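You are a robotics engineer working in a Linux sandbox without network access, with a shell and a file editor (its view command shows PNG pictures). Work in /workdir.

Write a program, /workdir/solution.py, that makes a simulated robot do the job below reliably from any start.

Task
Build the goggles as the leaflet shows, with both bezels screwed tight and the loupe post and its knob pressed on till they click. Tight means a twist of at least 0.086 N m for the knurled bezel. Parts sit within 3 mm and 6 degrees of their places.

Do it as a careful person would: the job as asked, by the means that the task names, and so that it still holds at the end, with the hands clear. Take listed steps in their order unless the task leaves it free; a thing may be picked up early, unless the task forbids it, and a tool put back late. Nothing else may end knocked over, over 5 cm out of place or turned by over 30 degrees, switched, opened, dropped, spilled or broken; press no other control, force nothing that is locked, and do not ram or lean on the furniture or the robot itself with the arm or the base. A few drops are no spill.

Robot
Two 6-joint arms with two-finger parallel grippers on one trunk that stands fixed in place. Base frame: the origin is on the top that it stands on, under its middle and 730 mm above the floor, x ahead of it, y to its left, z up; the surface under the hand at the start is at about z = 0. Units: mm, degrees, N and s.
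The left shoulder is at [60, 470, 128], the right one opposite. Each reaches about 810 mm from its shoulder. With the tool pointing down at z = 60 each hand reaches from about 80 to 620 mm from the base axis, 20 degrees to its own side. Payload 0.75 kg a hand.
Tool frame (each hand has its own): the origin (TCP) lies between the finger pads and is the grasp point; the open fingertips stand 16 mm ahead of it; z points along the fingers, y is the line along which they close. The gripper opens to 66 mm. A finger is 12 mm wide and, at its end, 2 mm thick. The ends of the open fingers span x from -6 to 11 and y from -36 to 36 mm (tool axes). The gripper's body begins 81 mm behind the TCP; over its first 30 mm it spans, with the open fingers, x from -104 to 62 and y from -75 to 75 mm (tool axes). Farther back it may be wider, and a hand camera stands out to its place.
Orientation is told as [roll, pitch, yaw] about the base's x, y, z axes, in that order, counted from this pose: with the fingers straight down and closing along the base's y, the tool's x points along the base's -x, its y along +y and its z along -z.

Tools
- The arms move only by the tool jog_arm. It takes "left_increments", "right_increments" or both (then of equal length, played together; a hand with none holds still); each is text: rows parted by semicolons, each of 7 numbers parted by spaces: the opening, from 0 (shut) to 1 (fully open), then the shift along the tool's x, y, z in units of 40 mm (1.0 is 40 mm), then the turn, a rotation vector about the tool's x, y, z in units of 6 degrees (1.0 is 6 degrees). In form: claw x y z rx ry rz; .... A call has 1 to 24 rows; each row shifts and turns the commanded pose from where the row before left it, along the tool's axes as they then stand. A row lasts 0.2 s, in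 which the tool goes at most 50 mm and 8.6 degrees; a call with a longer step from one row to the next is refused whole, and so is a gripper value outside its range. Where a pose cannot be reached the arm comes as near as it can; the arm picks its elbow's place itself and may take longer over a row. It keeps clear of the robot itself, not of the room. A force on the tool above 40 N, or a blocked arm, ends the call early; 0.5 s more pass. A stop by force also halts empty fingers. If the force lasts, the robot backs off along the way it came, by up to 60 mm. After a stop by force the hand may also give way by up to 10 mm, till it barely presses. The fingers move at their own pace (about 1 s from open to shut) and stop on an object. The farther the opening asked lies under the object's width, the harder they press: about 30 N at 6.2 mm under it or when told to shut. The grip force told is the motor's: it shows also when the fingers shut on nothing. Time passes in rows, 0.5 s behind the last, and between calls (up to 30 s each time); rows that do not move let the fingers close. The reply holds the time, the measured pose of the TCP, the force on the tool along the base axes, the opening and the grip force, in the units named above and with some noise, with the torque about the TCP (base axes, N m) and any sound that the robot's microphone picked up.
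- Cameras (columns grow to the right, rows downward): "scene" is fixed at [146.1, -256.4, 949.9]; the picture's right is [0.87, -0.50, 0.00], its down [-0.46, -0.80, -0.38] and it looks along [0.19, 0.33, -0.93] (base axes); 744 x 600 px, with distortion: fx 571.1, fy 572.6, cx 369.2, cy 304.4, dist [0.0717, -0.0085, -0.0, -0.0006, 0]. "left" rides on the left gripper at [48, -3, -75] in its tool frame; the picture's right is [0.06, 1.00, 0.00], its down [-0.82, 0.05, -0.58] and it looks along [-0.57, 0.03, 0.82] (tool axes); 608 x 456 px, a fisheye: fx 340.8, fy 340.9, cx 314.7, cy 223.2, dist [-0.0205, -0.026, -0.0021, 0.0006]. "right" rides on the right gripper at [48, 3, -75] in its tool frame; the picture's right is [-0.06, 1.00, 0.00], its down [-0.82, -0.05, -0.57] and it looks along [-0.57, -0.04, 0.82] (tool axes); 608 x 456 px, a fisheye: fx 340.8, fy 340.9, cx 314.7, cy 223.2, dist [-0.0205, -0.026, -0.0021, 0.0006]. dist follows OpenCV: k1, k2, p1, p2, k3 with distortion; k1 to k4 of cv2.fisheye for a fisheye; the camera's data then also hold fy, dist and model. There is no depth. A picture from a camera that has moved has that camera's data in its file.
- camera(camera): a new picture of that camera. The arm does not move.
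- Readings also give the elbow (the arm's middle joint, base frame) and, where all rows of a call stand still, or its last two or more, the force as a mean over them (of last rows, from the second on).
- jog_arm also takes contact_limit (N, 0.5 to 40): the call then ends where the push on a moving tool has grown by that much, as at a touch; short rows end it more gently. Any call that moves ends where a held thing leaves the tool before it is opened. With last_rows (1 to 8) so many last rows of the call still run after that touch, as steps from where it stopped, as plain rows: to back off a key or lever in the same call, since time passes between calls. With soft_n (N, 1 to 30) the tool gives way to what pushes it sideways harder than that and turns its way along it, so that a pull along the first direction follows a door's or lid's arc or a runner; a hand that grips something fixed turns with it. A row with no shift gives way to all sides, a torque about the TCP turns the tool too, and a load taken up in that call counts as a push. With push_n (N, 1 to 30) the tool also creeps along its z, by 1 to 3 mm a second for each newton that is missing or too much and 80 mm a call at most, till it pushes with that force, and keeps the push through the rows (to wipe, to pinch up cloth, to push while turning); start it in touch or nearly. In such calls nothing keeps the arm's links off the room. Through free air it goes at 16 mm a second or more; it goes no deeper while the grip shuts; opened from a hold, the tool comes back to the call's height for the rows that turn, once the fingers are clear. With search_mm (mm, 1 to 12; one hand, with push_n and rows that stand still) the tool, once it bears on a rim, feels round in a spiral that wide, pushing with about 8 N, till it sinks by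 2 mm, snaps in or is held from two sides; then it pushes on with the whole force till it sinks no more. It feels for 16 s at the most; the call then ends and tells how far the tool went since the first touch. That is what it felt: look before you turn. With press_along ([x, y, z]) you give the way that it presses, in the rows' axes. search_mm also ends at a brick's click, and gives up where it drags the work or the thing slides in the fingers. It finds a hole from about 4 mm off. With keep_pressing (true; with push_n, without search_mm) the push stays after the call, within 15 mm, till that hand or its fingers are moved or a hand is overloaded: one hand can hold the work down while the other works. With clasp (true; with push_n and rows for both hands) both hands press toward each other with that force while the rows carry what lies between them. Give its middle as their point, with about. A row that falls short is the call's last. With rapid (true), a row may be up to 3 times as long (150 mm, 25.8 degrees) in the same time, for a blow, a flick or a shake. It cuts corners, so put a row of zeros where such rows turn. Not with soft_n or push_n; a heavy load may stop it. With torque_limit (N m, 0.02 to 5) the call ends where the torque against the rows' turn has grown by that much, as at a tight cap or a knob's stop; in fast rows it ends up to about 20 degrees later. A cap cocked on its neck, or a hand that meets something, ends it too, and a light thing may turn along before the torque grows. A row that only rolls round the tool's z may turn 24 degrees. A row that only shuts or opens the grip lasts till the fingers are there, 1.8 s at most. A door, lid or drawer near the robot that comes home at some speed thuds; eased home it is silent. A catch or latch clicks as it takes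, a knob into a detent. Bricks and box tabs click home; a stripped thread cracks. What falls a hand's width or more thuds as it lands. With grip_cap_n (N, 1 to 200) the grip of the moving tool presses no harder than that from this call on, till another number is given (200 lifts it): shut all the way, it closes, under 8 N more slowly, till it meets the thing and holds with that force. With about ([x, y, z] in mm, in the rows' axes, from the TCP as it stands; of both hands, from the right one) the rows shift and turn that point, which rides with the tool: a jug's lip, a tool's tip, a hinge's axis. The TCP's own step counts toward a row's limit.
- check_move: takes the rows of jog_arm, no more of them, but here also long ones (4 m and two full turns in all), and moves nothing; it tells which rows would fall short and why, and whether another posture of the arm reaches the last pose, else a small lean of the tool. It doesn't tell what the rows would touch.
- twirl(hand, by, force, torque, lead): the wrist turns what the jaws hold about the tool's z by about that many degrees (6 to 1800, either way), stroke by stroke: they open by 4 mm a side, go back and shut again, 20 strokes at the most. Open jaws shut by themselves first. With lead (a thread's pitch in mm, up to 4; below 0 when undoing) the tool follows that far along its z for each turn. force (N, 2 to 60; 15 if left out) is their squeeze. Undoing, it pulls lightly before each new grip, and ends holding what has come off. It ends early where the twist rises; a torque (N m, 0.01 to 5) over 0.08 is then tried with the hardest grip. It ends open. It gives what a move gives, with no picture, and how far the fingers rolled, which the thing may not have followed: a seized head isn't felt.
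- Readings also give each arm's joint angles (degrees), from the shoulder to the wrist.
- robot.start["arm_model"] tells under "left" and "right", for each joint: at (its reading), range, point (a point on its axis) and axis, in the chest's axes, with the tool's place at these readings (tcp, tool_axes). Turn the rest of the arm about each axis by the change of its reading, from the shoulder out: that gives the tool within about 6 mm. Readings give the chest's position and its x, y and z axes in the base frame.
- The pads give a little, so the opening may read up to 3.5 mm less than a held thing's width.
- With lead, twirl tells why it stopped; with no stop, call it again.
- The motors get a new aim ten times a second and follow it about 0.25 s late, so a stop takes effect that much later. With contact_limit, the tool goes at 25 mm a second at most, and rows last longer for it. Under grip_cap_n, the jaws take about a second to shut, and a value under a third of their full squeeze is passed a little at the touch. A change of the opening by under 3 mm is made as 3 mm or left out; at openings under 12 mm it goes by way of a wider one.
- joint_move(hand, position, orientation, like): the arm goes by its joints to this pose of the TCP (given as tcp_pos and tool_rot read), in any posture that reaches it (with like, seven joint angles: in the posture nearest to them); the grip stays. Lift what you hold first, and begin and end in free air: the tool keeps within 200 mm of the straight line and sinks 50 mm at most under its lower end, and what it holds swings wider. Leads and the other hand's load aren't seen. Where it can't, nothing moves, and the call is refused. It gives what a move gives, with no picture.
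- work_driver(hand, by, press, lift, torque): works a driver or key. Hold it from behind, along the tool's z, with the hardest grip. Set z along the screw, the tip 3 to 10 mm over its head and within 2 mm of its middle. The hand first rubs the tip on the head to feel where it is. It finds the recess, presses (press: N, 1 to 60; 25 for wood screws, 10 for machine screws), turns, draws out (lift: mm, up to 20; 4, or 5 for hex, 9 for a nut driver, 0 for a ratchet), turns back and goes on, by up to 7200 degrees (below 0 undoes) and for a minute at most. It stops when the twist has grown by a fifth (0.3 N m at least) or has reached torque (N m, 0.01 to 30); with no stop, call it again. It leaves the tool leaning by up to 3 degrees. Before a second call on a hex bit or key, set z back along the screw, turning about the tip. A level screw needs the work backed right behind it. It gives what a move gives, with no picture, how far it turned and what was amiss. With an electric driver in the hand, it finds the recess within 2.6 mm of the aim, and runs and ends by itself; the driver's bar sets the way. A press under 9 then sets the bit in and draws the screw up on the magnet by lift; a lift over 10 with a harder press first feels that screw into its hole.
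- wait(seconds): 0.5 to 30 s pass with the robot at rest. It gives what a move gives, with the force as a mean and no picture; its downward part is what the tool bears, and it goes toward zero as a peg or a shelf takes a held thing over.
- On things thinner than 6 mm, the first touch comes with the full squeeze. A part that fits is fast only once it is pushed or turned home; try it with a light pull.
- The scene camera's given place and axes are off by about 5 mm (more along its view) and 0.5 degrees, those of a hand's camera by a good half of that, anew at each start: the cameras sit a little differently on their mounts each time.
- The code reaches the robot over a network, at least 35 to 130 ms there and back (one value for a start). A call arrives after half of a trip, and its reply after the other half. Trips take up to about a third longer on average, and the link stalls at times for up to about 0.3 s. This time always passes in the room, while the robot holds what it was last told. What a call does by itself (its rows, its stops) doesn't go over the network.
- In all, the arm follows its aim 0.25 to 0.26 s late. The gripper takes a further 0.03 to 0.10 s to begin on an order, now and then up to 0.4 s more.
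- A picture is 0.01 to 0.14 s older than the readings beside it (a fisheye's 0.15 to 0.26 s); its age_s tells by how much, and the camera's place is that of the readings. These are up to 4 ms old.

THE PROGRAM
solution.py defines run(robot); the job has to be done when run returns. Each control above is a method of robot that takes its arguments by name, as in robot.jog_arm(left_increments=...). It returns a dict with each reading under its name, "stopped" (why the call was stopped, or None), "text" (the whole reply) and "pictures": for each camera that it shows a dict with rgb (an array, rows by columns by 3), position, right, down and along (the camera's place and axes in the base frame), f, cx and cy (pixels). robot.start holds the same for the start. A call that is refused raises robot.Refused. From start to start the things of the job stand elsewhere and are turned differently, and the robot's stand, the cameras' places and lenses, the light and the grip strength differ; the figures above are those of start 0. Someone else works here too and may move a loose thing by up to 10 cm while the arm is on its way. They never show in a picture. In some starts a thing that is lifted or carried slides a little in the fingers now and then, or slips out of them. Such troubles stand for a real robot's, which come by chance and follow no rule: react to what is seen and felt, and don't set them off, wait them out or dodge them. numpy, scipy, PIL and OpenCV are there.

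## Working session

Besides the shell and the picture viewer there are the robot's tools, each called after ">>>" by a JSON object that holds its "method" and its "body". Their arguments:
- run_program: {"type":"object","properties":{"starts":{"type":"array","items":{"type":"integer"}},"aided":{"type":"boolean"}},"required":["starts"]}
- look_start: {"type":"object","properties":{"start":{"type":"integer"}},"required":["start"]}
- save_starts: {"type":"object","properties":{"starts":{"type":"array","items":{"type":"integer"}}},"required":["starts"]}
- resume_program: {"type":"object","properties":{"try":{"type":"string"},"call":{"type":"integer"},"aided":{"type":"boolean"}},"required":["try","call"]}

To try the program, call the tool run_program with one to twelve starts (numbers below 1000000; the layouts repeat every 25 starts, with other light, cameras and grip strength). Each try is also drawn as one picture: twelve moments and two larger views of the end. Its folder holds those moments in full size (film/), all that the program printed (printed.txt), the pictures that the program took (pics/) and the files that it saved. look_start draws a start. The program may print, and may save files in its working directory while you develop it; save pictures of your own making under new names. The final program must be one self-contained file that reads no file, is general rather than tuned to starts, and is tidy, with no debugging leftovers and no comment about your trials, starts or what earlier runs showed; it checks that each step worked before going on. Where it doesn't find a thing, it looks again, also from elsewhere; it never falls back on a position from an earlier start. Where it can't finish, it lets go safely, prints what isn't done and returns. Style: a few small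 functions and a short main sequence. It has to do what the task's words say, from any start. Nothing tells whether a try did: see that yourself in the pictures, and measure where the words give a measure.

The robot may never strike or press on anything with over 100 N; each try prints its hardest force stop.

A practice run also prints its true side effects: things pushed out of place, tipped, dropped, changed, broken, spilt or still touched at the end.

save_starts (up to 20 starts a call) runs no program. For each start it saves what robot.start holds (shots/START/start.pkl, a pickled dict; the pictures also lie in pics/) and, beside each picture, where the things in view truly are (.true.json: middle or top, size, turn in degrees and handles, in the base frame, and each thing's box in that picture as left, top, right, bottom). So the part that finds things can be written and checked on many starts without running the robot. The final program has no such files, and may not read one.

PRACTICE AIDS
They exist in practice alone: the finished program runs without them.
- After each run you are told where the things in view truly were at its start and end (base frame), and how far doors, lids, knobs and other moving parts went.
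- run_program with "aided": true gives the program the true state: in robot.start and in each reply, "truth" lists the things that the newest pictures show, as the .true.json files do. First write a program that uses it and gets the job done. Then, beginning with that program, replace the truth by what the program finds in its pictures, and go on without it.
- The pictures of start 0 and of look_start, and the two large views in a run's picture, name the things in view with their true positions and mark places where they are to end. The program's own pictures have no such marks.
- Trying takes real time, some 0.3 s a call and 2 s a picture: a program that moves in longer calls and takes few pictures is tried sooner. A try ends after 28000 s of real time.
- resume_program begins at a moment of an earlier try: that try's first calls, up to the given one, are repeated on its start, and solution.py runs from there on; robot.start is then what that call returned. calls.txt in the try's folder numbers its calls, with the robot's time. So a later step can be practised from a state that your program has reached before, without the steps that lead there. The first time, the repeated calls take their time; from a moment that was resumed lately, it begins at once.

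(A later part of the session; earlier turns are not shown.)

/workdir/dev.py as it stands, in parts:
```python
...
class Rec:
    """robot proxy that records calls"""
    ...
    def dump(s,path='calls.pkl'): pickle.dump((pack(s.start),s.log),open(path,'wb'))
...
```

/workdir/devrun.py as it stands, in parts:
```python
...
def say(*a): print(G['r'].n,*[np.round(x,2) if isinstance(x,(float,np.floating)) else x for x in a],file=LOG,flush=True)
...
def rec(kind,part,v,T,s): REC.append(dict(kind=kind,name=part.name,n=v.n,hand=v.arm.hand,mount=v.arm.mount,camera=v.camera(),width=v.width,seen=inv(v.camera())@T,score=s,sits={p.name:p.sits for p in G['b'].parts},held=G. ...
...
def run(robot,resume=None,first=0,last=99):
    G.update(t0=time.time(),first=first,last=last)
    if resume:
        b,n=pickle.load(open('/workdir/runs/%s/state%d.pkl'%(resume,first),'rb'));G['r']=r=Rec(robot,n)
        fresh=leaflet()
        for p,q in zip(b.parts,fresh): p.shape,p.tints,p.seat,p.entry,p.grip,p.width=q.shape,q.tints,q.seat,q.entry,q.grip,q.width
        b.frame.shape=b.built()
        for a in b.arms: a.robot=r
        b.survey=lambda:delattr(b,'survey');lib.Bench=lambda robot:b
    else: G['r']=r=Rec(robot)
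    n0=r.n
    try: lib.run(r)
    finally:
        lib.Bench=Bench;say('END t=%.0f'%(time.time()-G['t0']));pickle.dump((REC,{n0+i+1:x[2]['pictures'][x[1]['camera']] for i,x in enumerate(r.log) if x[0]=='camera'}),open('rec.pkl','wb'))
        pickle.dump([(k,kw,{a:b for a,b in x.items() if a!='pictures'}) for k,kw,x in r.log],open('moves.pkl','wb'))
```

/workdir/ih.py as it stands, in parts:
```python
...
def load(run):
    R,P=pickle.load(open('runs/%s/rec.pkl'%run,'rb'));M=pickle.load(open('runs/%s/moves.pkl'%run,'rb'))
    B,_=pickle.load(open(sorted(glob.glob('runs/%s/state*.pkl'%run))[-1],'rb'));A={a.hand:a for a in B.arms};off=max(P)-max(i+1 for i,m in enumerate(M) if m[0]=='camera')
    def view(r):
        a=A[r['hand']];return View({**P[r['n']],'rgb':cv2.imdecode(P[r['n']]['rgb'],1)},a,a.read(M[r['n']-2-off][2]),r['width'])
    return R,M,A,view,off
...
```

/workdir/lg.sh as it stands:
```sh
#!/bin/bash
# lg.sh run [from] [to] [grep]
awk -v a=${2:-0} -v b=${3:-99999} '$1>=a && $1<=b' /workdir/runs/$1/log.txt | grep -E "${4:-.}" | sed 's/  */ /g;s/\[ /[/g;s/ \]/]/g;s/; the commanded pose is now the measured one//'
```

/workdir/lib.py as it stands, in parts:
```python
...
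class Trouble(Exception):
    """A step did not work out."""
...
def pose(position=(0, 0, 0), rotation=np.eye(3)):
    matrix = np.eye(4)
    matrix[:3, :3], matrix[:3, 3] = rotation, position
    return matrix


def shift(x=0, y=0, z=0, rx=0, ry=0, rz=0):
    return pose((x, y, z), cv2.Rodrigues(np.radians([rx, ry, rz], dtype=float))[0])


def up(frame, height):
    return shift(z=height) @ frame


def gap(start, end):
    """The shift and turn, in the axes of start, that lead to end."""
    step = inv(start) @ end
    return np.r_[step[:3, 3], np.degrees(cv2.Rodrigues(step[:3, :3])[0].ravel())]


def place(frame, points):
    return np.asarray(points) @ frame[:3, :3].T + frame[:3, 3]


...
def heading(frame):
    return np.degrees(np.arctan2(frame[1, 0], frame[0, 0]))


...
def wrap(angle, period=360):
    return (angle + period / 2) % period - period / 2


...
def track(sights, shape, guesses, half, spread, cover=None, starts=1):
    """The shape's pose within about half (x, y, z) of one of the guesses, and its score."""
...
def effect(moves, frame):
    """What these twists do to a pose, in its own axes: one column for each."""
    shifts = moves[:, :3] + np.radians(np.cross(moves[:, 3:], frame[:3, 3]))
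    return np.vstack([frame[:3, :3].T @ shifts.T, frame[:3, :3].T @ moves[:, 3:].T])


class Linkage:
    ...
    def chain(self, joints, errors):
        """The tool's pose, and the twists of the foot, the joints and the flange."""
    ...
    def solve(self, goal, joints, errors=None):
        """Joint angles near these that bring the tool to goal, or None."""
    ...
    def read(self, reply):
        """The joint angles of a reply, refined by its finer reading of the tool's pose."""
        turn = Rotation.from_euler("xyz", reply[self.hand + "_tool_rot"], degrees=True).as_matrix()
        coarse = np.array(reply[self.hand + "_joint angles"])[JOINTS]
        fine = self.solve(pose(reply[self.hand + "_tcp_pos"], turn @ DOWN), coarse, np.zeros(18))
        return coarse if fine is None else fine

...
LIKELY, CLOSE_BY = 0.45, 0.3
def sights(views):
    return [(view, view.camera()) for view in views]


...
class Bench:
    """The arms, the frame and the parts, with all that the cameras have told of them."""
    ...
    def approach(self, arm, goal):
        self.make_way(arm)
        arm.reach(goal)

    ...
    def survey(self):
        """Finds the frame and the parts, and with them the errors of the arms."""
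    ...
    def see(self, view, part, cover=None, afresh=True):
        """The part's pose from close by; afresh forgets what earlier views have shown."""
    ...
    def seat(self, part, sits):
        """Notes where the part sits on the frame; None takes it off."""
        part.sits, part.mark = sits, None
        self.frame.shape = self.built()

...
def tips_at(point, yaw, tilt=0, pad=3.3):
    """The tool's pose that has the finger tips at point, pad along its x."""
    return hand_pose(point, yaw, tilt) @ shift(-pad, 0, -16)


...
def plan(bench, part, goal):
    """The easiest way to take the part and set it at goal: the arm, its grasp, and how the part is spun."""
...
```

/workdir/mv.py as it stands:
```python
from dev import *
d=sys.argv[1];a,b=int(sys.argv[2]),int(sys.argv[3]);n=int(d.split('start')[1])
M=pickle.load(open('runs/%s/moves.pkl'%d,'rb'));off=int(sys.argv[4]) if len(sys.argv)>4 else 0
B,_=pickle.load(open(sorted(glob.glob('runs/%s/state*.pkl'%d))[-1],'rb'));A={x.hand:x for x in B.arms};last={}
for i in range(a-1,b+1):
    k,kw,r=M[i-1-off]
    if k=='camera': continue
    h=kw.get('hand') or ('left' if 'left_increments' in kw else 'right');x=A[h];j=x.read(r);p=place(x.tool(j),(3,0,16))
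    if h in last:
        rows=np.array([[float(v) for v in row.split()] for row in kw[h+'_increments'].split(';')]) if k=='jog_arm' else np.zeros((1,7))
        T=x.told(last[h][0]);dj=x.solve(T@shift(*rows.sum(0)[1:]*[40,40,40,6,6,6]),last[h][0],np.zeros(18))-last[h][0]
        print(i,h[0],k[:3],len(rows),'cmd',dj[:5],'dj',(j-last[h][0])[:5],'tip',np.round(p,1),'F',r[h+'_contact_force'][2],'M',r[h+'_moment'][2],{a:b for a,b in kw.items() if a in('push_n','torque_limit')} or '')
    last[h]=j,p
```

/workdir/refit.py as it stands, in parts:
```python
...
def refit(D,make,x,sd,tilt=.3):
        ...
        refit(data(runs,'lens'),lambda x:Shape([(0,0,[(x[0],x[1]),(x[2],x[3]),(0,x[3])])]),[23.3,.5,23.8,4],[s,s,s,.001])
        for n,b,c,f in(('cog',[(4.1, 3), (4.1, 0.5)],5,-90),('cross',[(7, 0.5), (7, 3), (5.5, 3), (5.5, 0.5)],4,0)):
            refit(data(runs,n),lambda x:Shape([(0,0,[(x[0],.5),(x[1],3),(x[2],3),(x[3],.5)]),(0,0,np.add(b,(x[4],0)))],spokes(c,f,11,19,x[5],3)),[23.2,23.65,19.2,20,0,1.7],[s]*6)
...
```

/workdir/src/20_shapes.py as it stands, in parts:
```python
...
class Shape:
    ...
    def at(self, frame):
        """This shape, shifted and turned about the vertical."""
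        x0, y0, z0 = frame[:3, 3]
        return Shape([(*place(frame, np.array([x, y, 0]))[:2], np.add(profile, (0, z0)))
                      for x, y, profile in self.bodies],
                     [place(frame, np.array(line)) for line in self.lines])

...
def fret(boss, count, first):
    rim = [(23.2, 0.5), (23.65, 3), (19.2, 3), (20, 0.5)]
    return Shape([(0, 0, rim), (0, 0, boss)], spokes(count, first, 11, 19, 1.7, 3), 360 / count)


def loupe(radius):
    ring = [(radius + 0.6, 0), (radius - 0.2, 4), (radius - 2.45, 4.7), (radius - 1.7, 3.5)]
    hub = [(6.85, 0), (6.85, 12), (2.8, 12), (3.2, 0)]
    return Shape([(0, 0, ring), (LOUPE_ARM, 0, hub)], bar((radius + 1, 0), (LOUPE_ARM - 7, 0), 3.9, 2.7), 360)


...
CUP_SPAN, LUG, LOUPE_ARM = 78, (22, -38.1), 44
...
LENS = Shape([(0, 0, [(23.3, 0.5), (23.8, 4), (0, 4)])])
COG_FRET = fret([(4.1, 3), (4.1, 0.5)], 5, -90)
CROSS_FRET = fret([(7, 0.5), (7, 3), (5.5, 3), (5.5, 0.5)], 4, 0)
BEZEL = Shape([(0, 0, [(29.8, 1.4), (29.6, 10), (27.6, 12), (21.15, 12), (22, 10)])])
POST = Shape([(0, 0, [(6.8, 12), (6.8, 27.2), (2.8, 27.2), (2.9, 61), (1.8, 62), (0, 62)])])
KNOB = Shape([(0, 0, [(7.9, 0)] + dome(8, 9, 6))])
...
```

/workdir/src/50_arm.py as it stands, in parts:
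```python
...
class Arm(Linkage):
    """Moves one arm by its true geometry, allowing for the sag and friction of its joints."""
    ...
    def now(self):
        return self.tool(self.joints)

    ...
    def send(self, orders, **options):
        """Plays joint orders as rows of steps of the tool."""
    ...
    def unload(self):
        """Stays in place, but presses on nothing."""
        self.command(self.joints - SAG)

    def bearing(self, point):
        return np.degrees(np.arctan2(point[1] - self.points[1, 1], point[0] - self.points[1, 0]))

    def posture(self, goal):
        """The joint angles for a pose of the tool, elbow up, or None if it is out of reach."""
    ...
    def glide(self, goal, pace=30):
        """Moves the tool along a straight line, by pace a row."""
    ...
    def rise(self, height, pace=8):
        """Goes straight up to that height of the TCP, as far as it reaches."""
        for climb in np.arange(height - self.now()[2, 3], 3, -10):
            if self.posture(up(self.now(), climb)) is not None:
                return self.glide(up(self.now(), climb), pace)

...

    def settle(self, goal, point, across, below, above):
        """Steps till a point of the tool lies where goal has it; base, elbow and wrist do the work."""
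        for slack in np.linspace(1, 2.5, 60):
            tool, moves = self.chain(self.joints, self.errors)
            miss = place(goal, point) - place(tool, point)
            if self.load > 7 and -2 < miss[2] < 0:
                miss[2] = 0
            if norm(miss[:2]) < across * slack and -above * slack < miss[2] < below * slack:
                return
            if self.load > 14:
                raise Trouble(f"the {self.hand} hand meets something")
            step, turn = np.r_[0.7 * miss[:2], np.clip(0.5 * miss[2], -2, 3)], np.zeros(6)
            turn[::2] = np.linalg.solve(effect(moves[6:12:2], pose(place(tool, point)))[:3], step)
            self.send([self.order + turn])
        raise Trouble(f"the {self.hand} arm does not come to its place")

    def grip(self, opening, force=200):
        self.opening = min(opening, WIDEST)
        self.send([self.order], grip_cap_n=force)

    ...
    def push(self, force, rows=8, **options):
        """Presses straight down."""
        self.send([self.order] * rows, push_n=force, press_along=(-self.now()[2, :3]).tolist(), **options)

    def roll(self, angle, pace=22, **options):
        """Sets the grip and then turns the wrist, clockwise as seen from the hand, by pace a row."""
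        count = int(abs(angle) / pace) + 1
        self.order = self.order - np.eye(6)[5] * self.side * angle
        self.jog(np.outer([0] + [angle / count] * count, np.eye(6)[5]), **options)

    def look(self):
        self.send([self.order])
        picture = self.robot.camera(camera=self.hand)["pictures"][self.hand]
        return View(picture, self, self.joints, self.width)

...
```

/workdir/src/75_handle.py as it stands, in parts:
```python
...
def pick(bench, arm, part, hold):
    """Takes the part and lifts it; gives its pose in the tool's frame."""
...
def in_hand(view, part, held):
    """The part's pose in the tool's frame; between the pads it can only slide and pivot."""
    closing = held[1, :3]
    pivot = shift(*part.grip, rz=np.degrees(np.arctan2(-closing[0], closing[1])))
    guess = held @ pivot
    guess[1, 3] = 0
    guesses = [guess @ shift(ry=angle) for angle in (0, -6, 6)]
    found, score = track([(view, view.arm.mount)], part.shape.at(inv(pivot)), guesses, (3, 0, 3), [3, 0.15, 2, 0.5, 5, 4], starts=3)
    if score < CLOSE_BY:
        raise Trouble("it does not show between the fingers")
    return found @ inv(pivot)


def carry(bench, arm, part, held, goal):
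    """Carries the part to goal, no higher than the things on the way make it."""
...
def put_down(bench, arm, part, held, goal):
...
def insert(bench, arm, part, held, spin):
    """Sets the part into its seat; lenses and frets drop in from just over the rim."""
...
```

```bash
cd /workdir; python - <<'P'
import pickle,collections
for run in ['030_start1','030_start13']:
    M=pickle.load(open('/workdir/runs/%s/moves.pkl'%run,'rb'));T=collections.defaultdict(list)
    for k,kw,r in M:
        rows=len((kw.get('left_increments') or kw.get('right_increments') or '').split(';'))
        T[k,'push' if 'push_n' in kw else 'torque' if 'torque_limit' in kw else 'grip' if 'grip_cap_n' in kw else '', 1 if rows==1 else 5 if rows<=5 else 24].append(r.get('real',0))
    for k,v in T.items(): print(run,k,len(v),'%.1f'%(sum(v)/len(v)),'%.0f'%sum(v))
    print([r.get('clock') for k,kw,r in M if 'clock' in r][-1])
P
tail -5 runs/030_start1/calls.txt; tail -3 runs/030_start1/log.txt; export OMP_NUM_THREADS=1; python mv.py 030_start13 178 212 | sed 's/  */ /g;s/\[ /[/g;s/ \]/]/g'
```

```text
030_start1 ('joint_move', '', 1) 40 2.0 81
030_start1 ('jog_arm', '', 1) 155 1.2 188
030_start1 ('camera', '', 1) 54 1.7 94
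030_start1 ('jog_arm', 'grip', 1) 22 2.7 60
030_start1 ('jog_arm', '', 5) 54 1.8 97
030_start1 ('jog_arm', '', 24) 5 4.1 20
030_start1 ('jog_arm', 'push', 24) 21 7.1 149
030_start1 ('jog_arm', 'torque', 24) 4 14.4 57
030_start1 ('jog_arm', 'grip', 24) 3 9.4 28
030_start1 ('jog_arm', 'grip', 5) 1 3.3 3
030_start1 ('jog_arm', 'push', 5) 1 4.6 5
421.1
030_start13 ('joint_move', '', 1) 144 2.0 293
030_start13 ('jog_arm', '', 1) 331 1.4 459
030_start13 ('camera', '', 1) 150 1.7 257
030_start13 ('jog_arm', 'grip', 1) 55 3.0 167
030_start13 ('jog_arm', '', 5) 122 2.0 245
030_start13 ('jog_arm', '', 24) 20 4.7 95
030_start13 ('jog_arm', 'push', 24) 24 7.1 171
030_start13 ('jog_arm', 'torque', 24) 6 12.9 77
030_start13 ('jog_arm', 'grip', 24) 4 8.2 33
030_start13 ('jog_arm', 'grip', 5) 2 4.7 9
030_start13 ('jog_arm', 'push', 5) 1 5.1 5
939.8
356 416.8 s jog_arm
357 417.6 s jog_arm
358 417.7 s camera
359 418.9 s jog_arm
360 421.1 s joint_move
358  INSPECT large loupe 0.46 [ 0.64  4.25  2.52 -0.3 ] [-0.53  0.36  4.25  2.17 -1.29]
358 FAILED large loupe
360 END t=856
179 r jog 1 cmd [0. 0. 0. 0. 0.] dj [-0. 0.01 0.03 -0. -0.05] tip [347.5 -28.9 69.3] F 1.1 M -0.01 
181 r jog 1 cmd [-0.02 0. 0.32 0. -0.5] dj [0.01 0.12 0.07 0.01 -0.19] tip [347.5 -28.6 67.9] F 1.3 M -0.04 
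182 r jog 1 cmd [-0.03 -0. 0.18 0. -0.28] dj [0.03 0.09 0.04 -0.01 -0.13] tip [347.4 -28.3 66.9] F 1.7 M -0.02 
183 r jog 1 cmd [-0.05 -0. 0.08 -0. -0.12] dj [-0.01 -0.01 0.05 -0. -0.05] tip [347.4 -28.4 66.7] F 2.3 M -0.01 
184 r jog 1 cmd [-0.04 -0. 0.06 -0. -0.11] dj [-0.01 0.03 0.01 0. -0.04] tip [347.5 -28.4 66.4] F 1.9 M 0.0 
185 r jog 1 cmd [-0.03 -0. 0.03 -0. -0.06] dj [0.03 0.03 0.31 -0.15 -0.41] tip [347.8 -28.6 64.6] F 1.6 M 0.03 
186 r jog 1 cmd [-0.01 0. -0.15 -0. 0.18] dj [-0.01 -0.01 0.05 -0. -0.05] tip [347.8 -28.7 64.4] F 1.8 M -0.02 
187 r jog 1 cmd [-0.01 -0. -0.17 0. 0.19] dj [0. 0. 0.01 -0. -0.02] tip [347.8 -28.7 64.3] F -1.1 M -0.01 
188 r jog 1 cmd [-0.01 -0. -0.18 0. 0.2] dj [-0. 0.02 -0.02 -0.01 0.11] tip [347.7 -29. 64.2] F -0.4 M -0.03 
189 r jog 1 cmd [-0. -0. -0.18 -0. 0.14] dj [-0.02 -0. -0.01 0.01 0.1] tip [347.6 -29.4 64.2] F -0.2 M 0.01 
190 r jog 1 cmd [0.01 -0. -0.18 0. 0.07] dj [-0.01 0.09 -0.54 0.01 0.44] tip [348.1 -28.7 66.1] F -1.1 M -0.02 
191 r jog 8 cmd [0. 0. 0. 0. 0.] dj [-0.02 0.17 0.23 -0.01 -0.91] tip [349.4 -27. 63.6] F 1.6 M 0.01 {'push_n': 3}
192 r jog 8 cmd [0. 0. 0. 0. 0.] dj [0.01 0.07 -0.09 0. 0.12] tip [349.3 -27.1 63.4] F 2.3 M 0.02 {'push_n': 3}
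193 r joi 1 cmd [0. 0. 0. 0. 0.] dj [-0.03 -0.04 0.08 0. -0.03] tip [349.4 -27.4 63.4] F 0.3 M 0.01 
194 r jog 3 cmd [-0.01 -1.73 -2.37 0.01 3.04] dj [0.05 -0.48 -2.14 -0.05 3.02] tip [348.8 -27.7 78.5] F -3.3 M 0.01 
195 r jog 1 cmd [-0. -0.2 -1.93 0. 2.53] dj [0.03 -0.56 -1.47 0.02 2.24] tip [347.8 -28.6 91.] F -2.7 M 0.01 
196 r jog 1 cmd [-0.19 -0.71 1.64 0.38 -1.22] dj [-0.02 -0.6 0.66 -0. -0.67] tip [347.9 -28.7 93.1] F 0.2 M 0.02 
197 r jog 1 cmd [-0.13 1.81 1.48 0.06 -1.85] dj [-0.14 0.01 1.48 0.19 -1.89] tip [348.7 -28.8 85.5] F 1.3 M 0.0 
198 r jog 1 cmd [0. 0. 0. 0. 0.] dj [-0. 0.05 -0. -0. -0.05] tip [348.8 -28.7 85.1] F 0.5 M 0.0 
200 r jog 3 cmd [0.04 -2.27 4.01 0.03 -5.08] dj [-0.01 -0.64 4. 0.08 -4.99] tip [348.8 -28.5 70.9] F -0.6 M -0.01 
201 r jog 1 cmd [0. 0. 0. 0. 0.] dj [-0. -0. -0.01 0. 0.02] tip [348.8 -28.5 71.] F -0.8 M -0.02 
203 r jog 1 cmd [0.03 -0. 0.41 0. -0.55] dj [0.01 -0.01 0.02 -0. -0.11] tip [348.9 -28.2 71.] F -0.5 M 0.03 
204 r jog 1 cmd [0.03 -0. 0.41 0. -0.48] dj [-0.01 -0.01 0.14 -0.01 -0.33] tip [349.2 -27.8 70.5] F 0.5 M -0.01 
205 r jog 1 cmd [0.04 -0.01 0.4 0. -0.36] dj [-0.01 -0.05 0.69 -0.01 -0.54] tip [348.6 -29. 67.4] F -1.2 M 0.0 
206 r jog 1 cmd [0.05 -0. 0.13 0. -0.26] dj [0.01 -0.02 0.68 -0.01 -0.96] tip [348.7 -28.8 64.3] F -1.0 M 0.0 
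207 r jog 1 cmd [0.04 -0. -0.19 0. 0.22] dj [0.01 -0.03 0.05 0. 0.09] tip [348.3 -29.2 64.3] F -2.2 M 0.02 
208 r jog 1 cmd [0.04 -0. -0.18 0. 0.11] dj [-0. -0.03 -0.05 0.1 0.28] tip [347.6 -29.7 64.7] F -2.9 M 0.03 
209 r jog 1 cmd [0.01 -0. -0.13 -0. -0.11] dj [-0.02 0.01 -0.49 0.03 0.27] tip [348.5 -28.5 67.2] F -2.6 M 0.0 
210 r jog 8 cmd [0. 0. 0. 0. 0.] dj [0.01 -0.15 0.84 0.03 -2.21] tip [350.6 -25. 65.2] F 4.7 M -0.01 {'push_n': 3}
211 r jog 8 cmd [0. 0. 0. 0. 0.] dj [-0.01 -0.08 0.16 -0. -0.17] tip [350.6 -25. 65.2] F 3.4 M 0.04 {'push_n': 3}
212 r joi 1 cmd [0. 0. 0. 0. 0.] dj [-0.01 -0. -0. 0.09 0.01] tip [350.4 -24.9 65.2] F -0.3 M -0.02 
```

```bash
cd /workdir
python - <<'P'
import re
s=open('src/50_arm.py').read()
old=s[s.index('    def settle('):s.index('    def grip(')]
new='''    def nudge(self, point, step):
        """Shifts a point of the tool by base, elbow and wrist alone, as the shoulder sticks."""
        tool, moves = self.chain(self.joints, self.errors)
        turn = np.zeros(6)
        turn[::2] = np.linalg.solve(effect(moves[6:12:2], pose(place(tool, point)))[:3], step)
        self.send([self.order + turn])

    def settle(self, goal, point, across, below, above):
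        """Steps till a point of the tool lies where goal has it."""
        for slack in np.linspace(1, 2.5, 60):
            miss = place(goal, point) - place(self.now(), point)
            if self.load > 7 and -2 < miss[2] < 0:
                miss[2] = 0
            if norm(miss[:2]) < across * slack and -above * slack < miss[2] < below * slack:
                return
            if self.load > 14:
                raise Trouble(f"the {self.hand} hand meets something")
            self.nudge(point, np.r_[0.7 * miss[:2], np.clip(0.5 * miss[2], -2, 3)])
        raise Trouble(f"the {self.hand} arm does not come to its place")

    def lower(self, goal, point, pace=1.5):
        """Steps straight down through goal; tells whether the point of the tool got 2 mm beyond it."""
        for _ in range(20):
            miss = place(goal, point) - place(self.now(), point)
            if miss[2] > 2 or self.load > 6:
                break
            centred = norm(miss[:2]) < 0.5 + 0.1 * abs(miss[2])
            self.nudge(point, np.r_[0.7 * miss[:2], -pace * centred])
        return miss[2] > 2

'''
open('src/50_arm.py','w').write(s.replace(old,new))
s=open('src/75_handle.py').read()
old=s[s.index('    guesses = [guess @ shift(ry=angle)'):s.index('    if score < CLOSE_BY:')]
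new='''    sight, shape = [(view, view.arm.mount)], part.shape.at(inv(pivot))
    found, score = track(sight, shape, [guess], (1, 0, 0), [1, 0.15, 0.05, 0.1, 0.1, 4 if shape.lines else 0.1])
    slid, better = track(sight, shape, [guess @ shift(ry=angle) for angle in (0, -6, 6)], (3, 0, 3), [3, 0.15, 2, 0.5, 5, 4], starts=3)
    if better > score + 0.06:
        found, score = slid, better
'''
open('src/75_handle.py','w').write(s.replace(old,new))
s=open('src/20_shapes.py').read()
s=s.replace("rim = [(23.2, 0.5), (23.65, 3), (19.2, 3), (20, 0.5)]","rim = [(22.9, 0.5), (23.7, 3), (19.3, 3), (20, 0.5)]")
s=s.replace("fret([(4.1, 3), (4.1, 0.5)]","fret([(4.3, 3), (4.3, 0.5)]").replace("[(7, 0.5), (7, 3), (5.5, 3), (5.5, 0.5)]","[(7.15, 0.5), (7.15, 3), (5.65, 3), (5.65, 0.5)]")
s=s.replace("[(radius + 0.6, 0), (radius - 0.2, 4), (radius - 2.45, 4.7), (radius - 1.7, 3.5)]","[(radius + 0.1, 0), (radius - 0.15, 4.2), (radius - 2, 4.3), (radius - 1.6, 3.55)]")
s=s.replace("[(6.85, 0), (6.85, 12), (2.8, 12), (3.2, 0)]","[(6.9, 0), (6.8, 12), (3.15, 12), (3.2, 0)]").replace("0), 3.9, 2.7), 360)","0), 3.8, 2.5), 360)")
s=s.replace("[(6.8, 12), (6.8, 27.2), (2.8, 27.2), (2.9, 61), (1.8, 62), (0, 62)]","[(6.9, 12), (6.9, 27.2), (3, 27.2), (3, 60.8), (1.8, 62), (0, 62)]")
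open('src/20_shapes.py','w').write(s)
P
./build.sh
cat > exp1.py <<'P'
from devrun import *
def orbit(b,part,spot,name,cover=None):
    best=None
    for arm in b.arms:
        for tilt in (0,):
            y0=arm.bearing(spot);T=[tips_at(spot,y0+a,tilt) for a in (-135,-45,45,135)]
            if all(arm.posture(up(t,45)) is not None for t in T):
                c=arm.posture(T[0])[2]
                if best is None or c>best[0]: best=c,arm,T
    if best is None or (place(inv(b.board),spot)[0]>165): return say('skip',name)
    _,arm,T=best;arm.grip(66);b.approach(arm,up(T[0],4))
    for k in range(4):
        if k: arm.roll(-90)
        v=arm.look();F,s=track(sights([v]),part.shape,[part.mark.pose],(4,4,0),[3,3,.1,.1,.1,2],starts=2);rec('orbit '+name,part,v,F,s);say('orbit',name,s,gap(part.mark.pose,F))
def run(robot):
    G.update(t0=time.time());G['r']=r=Rec(robot);G['b']=b=Bench(r)
    try:
        b.survey()
        for p in b.parts[6:]: orbit(b,p,place(p.mark.pose,np.multiply(p.grip,(.7,0,0))+(0,0,p.shape.top+8)),p.name)
        orbit(b,b.frame,place(b.frame.mark.pose,(*LUG,52)),'lug')
        for arm in b.arms: arm.robot=None
        pickle.dump((b,r.n),open('state6.pkl','wb'))
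        for arm in b.arms: arm.robot=r
        part=b.parts[6];arm,hold,spin=lib.plan(b,part,b.frame.mark.pose@part.seat);origin=part.mark.pose;held=lib.pick(b,arm,part,hold)
        entry=up(part.seat@spin,part.entry-part.seat[2,3]);way=np.radians(arm.bearing(place(b.frame.mark.pose,(*LUG,0))));Rr=np.array([[np.cos(way),np.sin(way),0],[-np.sin(way),np.cos(way),0],[0,0,1]])
        say('yaw rel',wrap(heading(b.frame.mark.pose@entry@inv(held))+180-np.degrees(way)))
        old=Arm.nudge
        for k,(pace,dr,dt) in enumerate([(1.5,0,0),(3,0,0),(1.5,0,0),(3,0,0),(1.5,0,.6),(1.5,0,-.6),(1.5,.7,0),(1.5,-.7,0),(2,0,1.1),(2,0,-1.1),(2,1.3,0),(2,-1.3,0)]):
            if k==0: lib.carry(b,arm,part,held,up(b.frame.mark.pose@entry,18))
            v=arm.look();held=lib.in_hand(v,part,held);cover=part.shape.at(inv(b.frame.mark.pose)@arm.now()@held)
            goal=b.see(v,b.frame,cover)@entry@inv(held);foot=place(held,(0,0,0));aimed=pose(Rr.T@(dr,dt,0))@goal
            arm.glide(up(aimed,7),6);tr=[]
            def note(): tr.append('(%.1f %.1f %.1f F%.0f)'%(*Rr@(place(arm.now(),foot)-place(goal,foot)),arm.load))
            def nudge(a,*x): old(a,*x);note()
            note();Arm.nudge=nudge
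            ok=arm.lower(aimed,foot,pace);Arm.nudge=old
            if ok: Arm.push(arm,3,4);note()
            say('PECK',pace,dr,dt,ok,' '.join(tr));arm.unload();arm.rise(arm.now()[2,3]+place(goal,foot)[2]+16-place(arm.now(),foot)[2],6)
        lib.put_down(b,arm,part,held,origin)
    finally:
        say('END t=%.0f'%(time.time()-G['t0']));pickle.dump((REC,{i+1:x[2]['pictures'][x[1]['camera']] for i,x in enumerate(r.log) if x[0]=='camera'}),open('rec.pkl','wb'))
        pickle.dump([(k,kw,{a:b for a,b in x.items() if a!='pictures'}) for k,kw,x in r.log],open('moves.pkl','wb'))
P
cat > solution.py <<'P'
import sys
sys.path.insert(0,'/workdir')
from exp1 import run
P
```

```text
(no output)
```

>>> {"method": "run_program", "body": {"starts": [3,4]}}

```text
start 3: the program ran to its end; ended at 323 s after 323 calls; force stops 0; side effects: none; picture: runs/031_start3/film.png
truly, at the start (base frame, mm): goggle frame middle [325.0, 33.0, 27.0], turned -90.0 degrees; green lens middle [350.0, -182.0, 21.0], turned -90.0 degrees; orange lens middle [415.0, 203.0, 21.0], turned -90.0 degrees; copper cog fret middle [415.0, -127.0, 21.0], turned -90.0 degrees; silver cross fret middle [350.0, 248.0, 21.0], turned -90.0 degrees; large loupe middle [449.0, 49.0, 15.0], turned -74.0 degrees; small loupe middle [331.0, 322.0, 15.0], turned -77.0 degrees; knurled bezel middle [250.0, 250.0, 15.0], turned 171.0 degrees; knurled bezel middle [130.0, -92.0, 6.0], turned 135.0 degrees; loupe post middle [440.0, -52.0, 40.0], turned -90.0 degrees; copper knob middle [244.0, -211.0, 17.0], turned -10.0 degrees; beige project board middle [370.0, 33.0, 10.0], turned -90.0 degrees; goggles leaflet middle [648.0, 30.0, 133.0], turned -89.0 degrees
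truly, at the end (base frame, mm): goggle frame middle [323.0, 27.0, 27.0], turned -93.0 degrees; green lens middle [350.0, -182.0, 21.0], turned -90.0 degrees; orange lens middle [415.0, 203.0, 21.0], turned -90.0 degrees; copper cog fret middle [415.0, -127.0, 21.0], turned -90.0 degrees; silver cross fret middle [350.0, 248.0, 21.0], turned -90.0 degrees; large loupe middle [449.0, 49.0, 15.0], turned -74.0 degrees; small loupe middle [331.0, 322.0, 15.0], turned -77.0 degrees; knurled bezel middle [250.0, 250.0, 15.0], turned 171.0 degrees; knurled bezel middle [130.0, -92.0, 6.0], turned 135.0 degrees; loupe post middle [440.0, -52.0, 40.0], turned -96.0 degrees; copper knob middle [244.0, -211.0, 17.0], turned -10.0 degrees; beige project board middle [370.0, 33.0, 10.0], turned -90.0 degrees; goggles leaflet middle [648.0, 30.0, 133.0], turned -89.0 degrees

start 4: the program ran to its end; ended at 324 s after 331 calls; force stops 0; side effects: none; picture: runs/031_start4/film.png
truly, at the start (base frame, mm): goggle frame middle [325.0, 50.0, 27.0], turned -90.0 degrees; green lens middle [350.0, -165.0, 21.0], turned -90.0 degrees; orange lens middle [415.0, 220.0, 21.0], turned -90.0 degrees; copper cog fret middle [415.0, -110.0, 21.0], turned -90.0 degrees; silver cross fret middle [350.0, 265.0, 21.0], turned -90.0 degrees; large loupe middle [436.0, 65.0, 15.0], turned -70.0 degrees; small loupe middle [509.0, 184.0, 15.0], turned -101.0 degrees; knurled bezel middle [196.0, 249.0, 13.0], turned -38.0 degrees; knurled bezel middle [203.0, -181.0, 15.0], turned -42.0 degrees; loupe post middle [440.0, -35.0, 40.0], turned -90.0 degrees; copper knob middle [302.0, -230.0, 17.0], turned -104.0 degrees; beige project board middle [370.0, 50.0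, 10.0], turned -90.0 degrees; goggles leaflet middle [644.0, 109.0, 133.0], turned -91.0 degrees
truly, at the end (base frame, mm): goggle frame middle [323.0, 42.0, 27.0], turned -94.0 degrees; green lens middle [350.0, -165.0, 21.0], turned -90.0 degrees; orange lens middle [415.0, 220.0, 21.0], turned -90.0 degrees; copper cog fret middle [415.0, -110.0, 21.0], turned -90.0 degrees; silver cross fret middle [350.0, 265.0, 21.0], turned -90.0 degrees; large loupe middle [436.0, 65.0, 15.0], turned -70.0 degrees; small loupe middle [510.0, 184.0, 15.0], turned -101.0 degrees; knurled bezel middle [196.0, 249.0, 13.0], turned -38.0 degrees; knurled bezel middle [203.0, -181.0, 15.0], turned -42.0 degrees; loupe post middle [440.0, -35.0, 40.0], turned -96.0 degrees; copper knob middle [302.0, -230.0, 17.0], turned -104.0 degrees; beige project board middle [370.0, 50.0, 10.0], turned -90.0 degrees; goggles leaflet middle [644.0, 109.0, 133.0], turned -91.0 degrees
```

```bash
cd /workdir; ./lg.sh 031_start3 0 9999 'PECK|yaw|skip|inhand|END|see frame' | cut -c1-420; ./lg.sh 031_start4 0 9999 'PECK|yaw|skip|inhand|END'| cut -c1-420
```

```text
50 skip loupe post
50 skip large loupe
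95 plan loupe post ('right', 'tilt 7', 'yaws 48 60') 0s
120 inhand 0.72 w 4.8 [-0.46 -0.08 -1.4 0.07 -0.17 0.] at [3.79 0.01 16.29]
120 yaw rel 4.79
125 inhand 0.71 w 4.8 [0.04 0.01 -0.01 -0. -0.05 -0.] at [3.76 -0.02 16.3]
125 see frame 0.74 moved [-0.6 -0.21 0.09 0.03 -0.01 -0.04] own [-0.02 -0.01 0.13 0.09 0.02]
142 PECK 1.5 0 0 True (0.7 -0.0 10.0 F1) (0.0 0.6 8.4 F1) (-0.2 1.0 7.5 F1) (0.5 1.0 7.4 F1) (-0.3 0.8 4.6 F0) (0.4 0.7 2.4 F1) (0.6 0.7 2.3 F1) (-0.1 -0.7 1.9 F1) (-1.0 -0.8 0.4 F0) (-1.2 -0.8 0.4 F-0) (-1.1 -0.7 0.4 F-1) (-0.8 -0.5 0.8 F-0) (1.4 -0.4 1.0 F-0) (0.3 0.1 -0.4 F0) (0.3 0.4 -1.1 F1) (-0.2 0.4 -2.5 F1) (0.5 0.3 -6.4 F2)
146 inhand 0.68 w 4.8 [-0.54 -0.5 -0.06 0.18 -0.17 -0.] at [4.49 0.05 16.28]
146 see frame 0.73 moved [-0.21 -0.07 0.07 0.01 0. -0.35] own [-0.01 -0.05 0.35 0.12 0.03]
153 PECK 3 0 0 True (-1.3 0.9 4.5 F-1) (-1.2 0.7 3.8 F-1) (0.3 0.5 3.9 F-0) (1.4 -0.3 2.9 F2) (0.4 -0.2 0.7 F1) (-0.7 -0.1 -2.3 F0) (-0.9 -0.1 -7.7 F1)
157 inhand 0.72 w 4.8 [0.06 0.04 -0.03 0.08 -0.08 -0.] at [4.42 0.04 16.32]
157 see frame 0.74 moved [-0.13 -0.41 0.03 0.01 0.01 0.05] own [-0.02 -0.05 0.42 0.18 0.09]
164 PECK 1.5 0 0 True (-0.7 0.1 6.0 F1) (-0.2 0.0 5.1 F2) (0.7 0.0 2.7 F1) (-0.2 0.1 0.5 F1) (0.3 0.1 0.2 F2) (-0.4 0.1 -2.0 F2) (-0.3 0.1 -9.2 F5)
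168 inhand 0.68 w 4.8 [0.06 0.03 -0.03 0.05 -0.07 -0.] at [4.37 0.01 16.35]
168 see frame 0.74 moved [-0.57 -0.68 -0.04 -0.01 0.01 -0.26] own [-0.02 -0.04 0.3 0.12 0.13]
173 PECK 3 0 0 True (0.8 0.4 6.2 F2) (-0.4 -0.1 2.2 F2) (-0.3 -0.2 -0.3 F1) (-0.4 0.1 -5.9 F2) (0.1 0.0 -9.3 F8)
177 inhand 0.7 w 4.8 [0.01 0.05 -0.01 0.04 -0.01 -0.] at [4.33 0.04 16.37]
177 see frame 0.75 moved [0.16 -0.11 -0.07 -0.01 -0.01 -0.01] own [-0.01 0. 0.11 0.09 0.08]
187 PECK 1.5 0 0.6 True (-1.6 0.3 4.6 F-0) (0.2 0.2 4.8 F1) (0.8 0.3 4.9 F1) (2.1 0.5 4.5 F1) (0.7 0.4 2.8 F1) (0.5 0.6 1.2 F1) (-0.1 0.5 -0.4 F1) (0.2 0.6 -0.7 F2) (0.0 0.6 -2.5 F1) (-0.0 0.8 -8.9 F2)
191 inhand 0.7 w 4.8 [0.01 -0.01 -0.01 -0.02 -0.03 -0.] at [4.33 0.02 16.38]
191 see frame 0.74 moved [-0.99 -0.16 0.02 0.02 0.01 -0.48] own [-0.03 0.02 0.14 0.19 0.15]
207 PECK 1.5 0 -0.6 True (0.8 -0.3 6.9 F1) (0.7 -0.1 5.9 F1) (-0.8 -0.4 2.9 F1) (-0.8 -0.4 2.7 F2) (-0.8 -0.5 1.3 F-0) (-0.7 -0.6 1.3 F0) (-0.7 -0.6 1.2 F0) (-0.7 -0.6 0.4 F-1) (1.2 -0.2 0.6 F3) (1.1 -0.3 0.5 F5) (0.5 -0.9 0.3 F1) (0.3 -0.7 0.2 F2) (-0.2 -0.3 -0.4 F0) (0.2 -0.3 -0.6 F2) (0.0 -0.5 -2.0 F1) (0.2 -0.5 -9.2 F7)
211 inhand 0.71 w 4.8 [0.01 0. -0.01 0.02 0.02 -0.] at [4.32 0.02 16.39]
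211 see frame 0.74 moved [0.21 -0.52 0.04 -0. -0.03 -0.13] own [-0.01 -0.02 0.28 0.16 -0.02]
228 PECK 1.5 0.7 0 True (1.8 0.7 6.7 F0) (1.9 0.2 6.7 F1) (2.6 0.1 7.0 F1) (2.0 0.4 6.7 F-1) (0.5 -0.4 6.9 F-0) (0.9 -0.4 6.5 F1) (0.9 -0.4 6.4 F1) (1.9 -0.4 5.4 F2) (0.4 -0.4 3.6 F1) (0.7 -0.3 2.8 F1) (-0.4 -0.5 0.0 F2) (-0.6 -0.4 -0.2 F-0) (1.0 -0.4 -0.0 F6) (1.2 -0.4 -0.0 F6) (1.1 0.5 -1.7 F1) (0.7 0.5 -3.7 F1) (0.7 0.7 -8.3 F2)
232 inhand 0.69 w 4.8 [0.04 0.06 -0.58 -1.57 1.45 -0.] at [4.31 0.02 16.97]
232 see frame 0.75 moved [-0.52 -0.1 -0.05 -0. 0.02 -0.11] own [-0.02 0.02 0.13 0.17 0.09]
248 PECK 1.5 -0.7 0 True (-0.5 0.5 7.5 F-1) (-0.9 0.4 6.0 F-1) (-1.7 0.3 4.6 F-1) (-0.9 -0.2 4.9 F-2) (0.8 -0.1 5.1 F-1) (-0.2 -0.2 3.6 F0) (-0.2 -0.2 3.4 F-2) (-0.2 -0.2 2.7 F-1) (-0.6 -0.0 1.2 F0) (-1.2 0.1 -0.3 F-1) (-0.7 0.1 -0.7 F-1) (-0.7 0.1 -0.7 F-0) (0.2 -0.3 -1.6 F-1) (-0.0 -0.4 -1.9 F-0) (-0.5 0.1 -2.7 F-0) (-0.6 0.0 -6.8 F0)
252 inhand 0.71 w 4.8 [0.02 -0. -0.01 -0.01 -0.07 -0.] at [4.3 0. 16.99]
252 see frame 0.74 moved [-0.73 -1.32 0.03 -0. -0.02 -0.7] own [-0.01 -0. 0.21 0.14 -0.01]
262 PECK 2 0 1.1 True (-2.8 1.4 4.7 F-1) (-0.0 1.6 3.9 F0) (-0.1 1.3 3.4 F-0) (3.2 1.4 2.7 F1) (2.9 1.5 2.3 F1) (-0.4 1.5 2.0 F-1) (-0.5 1.5 1.5 F1) (0.2 1.2 -0.4 F2) (0.1 0.4 -2.6 F3) (-0.2 0.2 -10.0 F1)
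266 inhand 0.68 w 4.8 [-0.02 -0.01 -0. -0. 0. 0.] at [4.32 0.01 16.99]
266 see frame 0.73 moved [-0.68 -1.03 -0.01 -0.03 -0.01 -0.6] own [0. -0.03 0.2 -0.01 -0.06]
272 PECK 2 0 -1.1 True (0.6 -0.7 6.0 F1) (0.8 -0.8 5.7 F2) (-0.4 -0.9 2.7 F2) (-0.4 -1.0 0.9 F2) (-0.2 -0.1 -2.8 F1) (-0.1 -0.1 -9.6 F1)
276 inhand 0.71 w 4.8 [0.04 0.02 -0.01 0.01 -0. 0.] at [4.28 -0.01 17.]
276 see frame 0.72 moved [-0.18 -0.89 -0.01 0.01 0.01 -0.16] own [0. -0.02 0.15 0.04 -0.02]
286 PECK 2 1.3 0 True (3.5 -0.3 6.4 F-1) (3.8 -0.3 6.4 F0) (1.9 -0.3 6.6 F-2) (2.0 -0.1 6.6 F2) (2.3 0.1 4.9 F1) (0.8 -0.3 2.0 F2) (1.4 0.2 1.3 F1) (1.2 0.3 -0.4 F2) (1.1 0.2 -6.1 F1) (1.5 0.2 -9.9 F2)
290 inhand 0.71 w 4.8 [-0.16 -0.22 0.3 -0.74 0.58 -0.] at [4.51 -0.04 16.66]
290 see frame 0.74 moved [0.03 0.18 0.03 0. 0.02 0.01] own [-0.01 -0.02 0.22 0.05 0.09]
311 PECK 2 -1.3 0 True (0.6 1.1 10.0 F-0) (-0.7 0.1 8.3 F-1) (-2.3 -0.1 6.2 F0) (-1.6 -0.1 6.0 F-0) (-2.1 -0.2 1.6 F-1) (-2.1 -0.3 1.8 F-1) (-2.0 -0.3 2.0 F-3) (-1.9 -0.4 2.5 F-2) (-0.5 -0.4 2.8 F-1) (-0.3 -0.1 3.0 F-3) (-0.3 0.0 3.2 F-1) (-2.1 0.1 3.2 F-3) (-2.5 0.2 3.5 F-2) (-0.2 0.3 3.9 F-1) (-1.5 -0.0 4.0 F-2) (-0.5 -0.2 3.9 F-0) (-0.8 -0.2 1.9 F-1) (-1.4 0.0 -0.1 F0) (-0.9 -0.0 -0.6 F1) (-1.0 0.3 -4.3 F-1) (-0.5
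318 inhand 0.73 w 4.8 [-0.03 -0.01 0. -0. 0.02 -0.] at [4.54 -0.02 16.66]
323 END t=707
50 skip loupe post
64 skip small loupe
95 plan loupe post ('right', 'tilt 7', 'yaws 48 60') 0s
113 inhand 0.65 w 4.4 [0.12 0.46 0.14 -0.66 1.05 0.] at [4.18 0.04 15.]
113 yaw rel 3.32
118 inhand 0.6 w 4.4 [-0.02 0.03 -0.01 -0.02 -0.08 -0.] at [4.17 0.07 15.01]
131 PECK 1.5 0 0 True (0.7 -0.5 5.9 F1) (-0.9 -0.7 2.9 F2) (-1.1 -0.6 2.5 F-0) (-1.0 -1.1 2.4 F1) (-1.0 -1.2 0.5 F-2) (-0.8 0.4 0.3 F-0) (1.9 0.4 -0.2 F0) (0.8 0.5 -0.8 F-0) (0.5 0.5 -0.8 F-1) (0.5 0.5 -0.9 F-0) (0.1 0.4 -1.3 F0) (-0.2 0.5 -2.3 F0) (-0.9 0.4 -7.8 F1)
135 inhand 0.64 w 4.4 [0. 0.02 -0. 0. -0.04 0.] at [4.15 0.09 15.01]
151 PECK 3 0 0 True (0.0 0.3 8.9 F0) (0.8 0.2 8.4 F-0) (-0.7 -1.1 2.5 F-0) (-1.0 -1.1 1.4 F-2) (-1.0 -1.1 1.5 F-2) (-0.5 -0.4 1.8 F-2) (2.1 1.1 0.9 F0) (1.3 0.7 -0.1 F-0) (0.1 0.9 -0.8 F-1) (0.1 0.9 -0.7 F-2) (0.0 0.9 -0.6 F-1) (-0.0 0.7 -0.4 F-2) (-0.2 -0.3 -0.3 F-2) (0.0 -0.4 -0.5 F-0) (0.1 0.2 -2.8 F-0) (1.0 0.1 -5.8 F1)
155 inhand 0.56 w 4.4 [0.06 0.01 -0. -0.02 -0.06 -0.] at [4.1 0.05 15.02]
172 PECK 1.5 0 0 True (-1.9 0.7 3.7 F0) (-0.9 0.3 3.3 F-1) (1.2 0.2 3.8 F1) (-0.1 0.4 4.2 F-1) (1.4 -0.4 4.5 F1) (1.3 -0.5 4.2 F2) (0.9 -0.5 4.0 F-1) (0.6 -0.5 3.6 F2) (-0.7 -0.4 2.0 F1) (-0.9 -0.4 1.9 F1) (-0.9 -0.4 1.7 F0) (-0.9 -0.4 1.7 F-0) (-0.5 -0.2 1.5 F-0) (1.8 -0.2 1.3 F1) (0.3 0.2 -1.2 F1) (0.2 0.4 -2.6 F1) (0.2 0.3 -7.8 F1)
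176 inhand 0.62 w 4.4 [-0. -0.04 0. -0.03 -0.05 0.] at [4.13 0.02 15.02]
183 PECK 3 0 0 True (0.1 -0.5 8.6 F1) (0.7 -0.3 6.0 F2) (-0.0 -0.4 3.3 F1) (-0.7 -0.4 -0.6 F1) (-0.2 -0.1 -1.1 F2) (0.8 -0.1 -3.3 F2) (1.1 -0.1 -10.6 F5)
187 inhand 0.63 w 4.4 [0.02 0.03 0. -0.02 -0.04 0.] at [4.1 0.03 15.02]
200 PECK 1.5 0 0.6 True (0.6 0.2 5.2 F2) (-0.2 0.4 3.2 F2) (-0.7 0.4 1.6 F1) (-0.8 0.4 1.4 F-0) (-0.9 0.5 0.8 F1) (0.9 0.7 0.3 F1) (0.8 0.7 0.2 F1) (0.8 0.7 0.1 F0) (-0.2 0.5 -1.0 F0) (-0.4 0.5 -1.1 F2) (-0.2 0.5 -1.2 F2) (0.1 0.3 -3.2 F1) (0.5 0.2 -9.9 F1)
204 inhand 0.61 w 4.4 [-0.01 0. -0. 0.04 -0. 0.] at [4.1 0.04 15.02]
217 PECK 1.5 0 -0.6 True (-0.6 -0.1 6.9 F1) (-0.4 -0.2 4.6 F1) (0.3 -1.2 2.4 F2) (0.1 -1.5 0.1 F1) (-0.0 -1.5 -0.3 F1) (-0.1 -1.4 -0.5 F1) (-0.4 0.1 -0.8 F1) (-0.4 0.1 -1.1 F2) (-0.4 0.1 -1.2 F1) (0.4 -0.0 -1.6 F1) (0.3 -0.0 -1.8 F0) (0.2 0.1 -2.6 F1) (0.7 -0.1 -7.2 F1)
221 inhand 0.62 w 4.4 [-0.04 -0.02 0. 0.02 0. 0.] at [4.14 0.05 15.01]
239 PECK 1.5 0.7 0 False (0.4 0.0 6.5 F1) (1.4 0.1 5.8 F2) (2.1 0.1 4.6 F1) (1.7 0.3 3.6 F1) (1.7 0.4 3.4 F2) (0.7 0.3 2.4 F0) (-0.5 -0.0 1.2 F1) (-0.6 -0.1 1.1 F-0) (-0.3 -0.1 1.0 F-1) (2.3 -0.2 0.2 F2) (2.1 -0.3 0.1 F-0) (1.1 -0.2 -0.5 F0) (-0.1 -0.1 -0.7 F1) (-0.1 -0.1 -0.8 F1) (-0.2 -0.1 -0.9 F0) (1.1 -0.0 -1.1 F3) (1.0 -0.0 -1.2 F5) (1.3 0.0 -1.2 F7)
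243 inhand 0.65 w 4.6 [0.05 0.05 0.03 -0.11 0.1 -0.] at [4.07 0.05 14.99]
253 PECK 1.5 -0.7 0 True (-0.7 -0.2 8.1 F1) (0.2 -0.2 8.0 F0) (-1.1 -0.4 5.0 F0) (-1.5 -0.3 4.0 F1) (-0.9 -0.2 3.6 F1) (-0.3 -0.3 -0.2 F2) (-0.2 0.0 -1.2 F1) (-0.2 0.0 -1.2 F2) (-0.3 0.3 -2.7 F1) (-0.0 0.4 -6.9 F1)
257 inhand 0.63 w 4.6 [-0. -0.07 0.02 -0.09 0.02 0.] at [4.12 0. 14.96]
268 PECK 2 0 1.1 True (-1.6 -0.6 4.5 F-0) (-1.2 1.2 3.7 F-2) (-0.7 1.6 3.7 F0) (2.6 1.4 3.7 F1) (2.6 1.5 3.6 F-0) (-0.7 1.4 3.0 F0) (0.3 0.7 2.7 F2) (-0.3 0.8 0.0 F1) (-0.1 0.6 -1.3 F3) (0.5 0.6 -4.8 F1) (0.6 0.7 -10.2 F2)
272 inhand 0.65 w 4.6 [-0.05 -0.02 0.01 -0.05 0.02 0.] at [4.16 0.03 14.94]
285 PECK 2 0 -1.1 True (0.9 0.0 7.5 F1) (0.2 -1.1 6.0 F2) (0.1 -0.9 5.5 F1) (-0.8 -2.0 3.5 F1) (-1.0 -2.0 2.5 F0) (0.8 -1.7 1.6 F1) (0.3 -1.6 0.5 F2) (0.3 -1.4 0.4 F2) (0.2 -0.9 -0.2 F2) (0.4 -0.3 -1.4 F1) (0.3 -0.4 -1.7 F1) (0.3 -0.3 -2.2 F1) (0.2 -0.2 -8.2 F2)
289 inhand 0.65 w 4.6 [-0.62 -0.58 -0.05 0.17 -0.12 0.] at [5. 0.1 14.87]
300 PECK 2 1.3 0 False (-0.7 -0.7 3.7 F-0) (2.0 -0.8 4.0 F-1) (2.1 -0.7 4.0 F-1) (2.1 -0.7 3.9 F0) (2.2 0.6 4.1 F-0) (0.7 0.6 3.9 F-1) (1.4 0.8 2.7 F0) (1.5 1.2 2.2 F0) (1.6 0.1 1.9 F1) (1.6 0.1 1.0 F3) (1.0 0.1 -0.4 F7)
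304 inhand 0.64 w 4.6 [0.08 0.07 0.02 -0.07 0.08 -0.] at [4.89 0.08 14.87]
313 PECK 2 -1.3 0 True (-0.6 -0.1 8.1 F-1) (-1.5 -0.2 6.4 F-0) (-1.7 -0.3 5.0 F-0) (-1.2 -0.3 3.4 F0) (-1.1 -0.3 2.7 F-1) (-1.0 -0.3 1.2 F-0) (-0.2 0.3 -1.6 F-1) (-0.8 0.5 -2.2 F-2) (-0.9 0.6 -5.6 F-0)
320 inhand 0.68 w 4.6 [-0.02 -0.03 0.01 -0.08 0.08 0.] at [4.93 0.08 14.85]
331 END t=720
```

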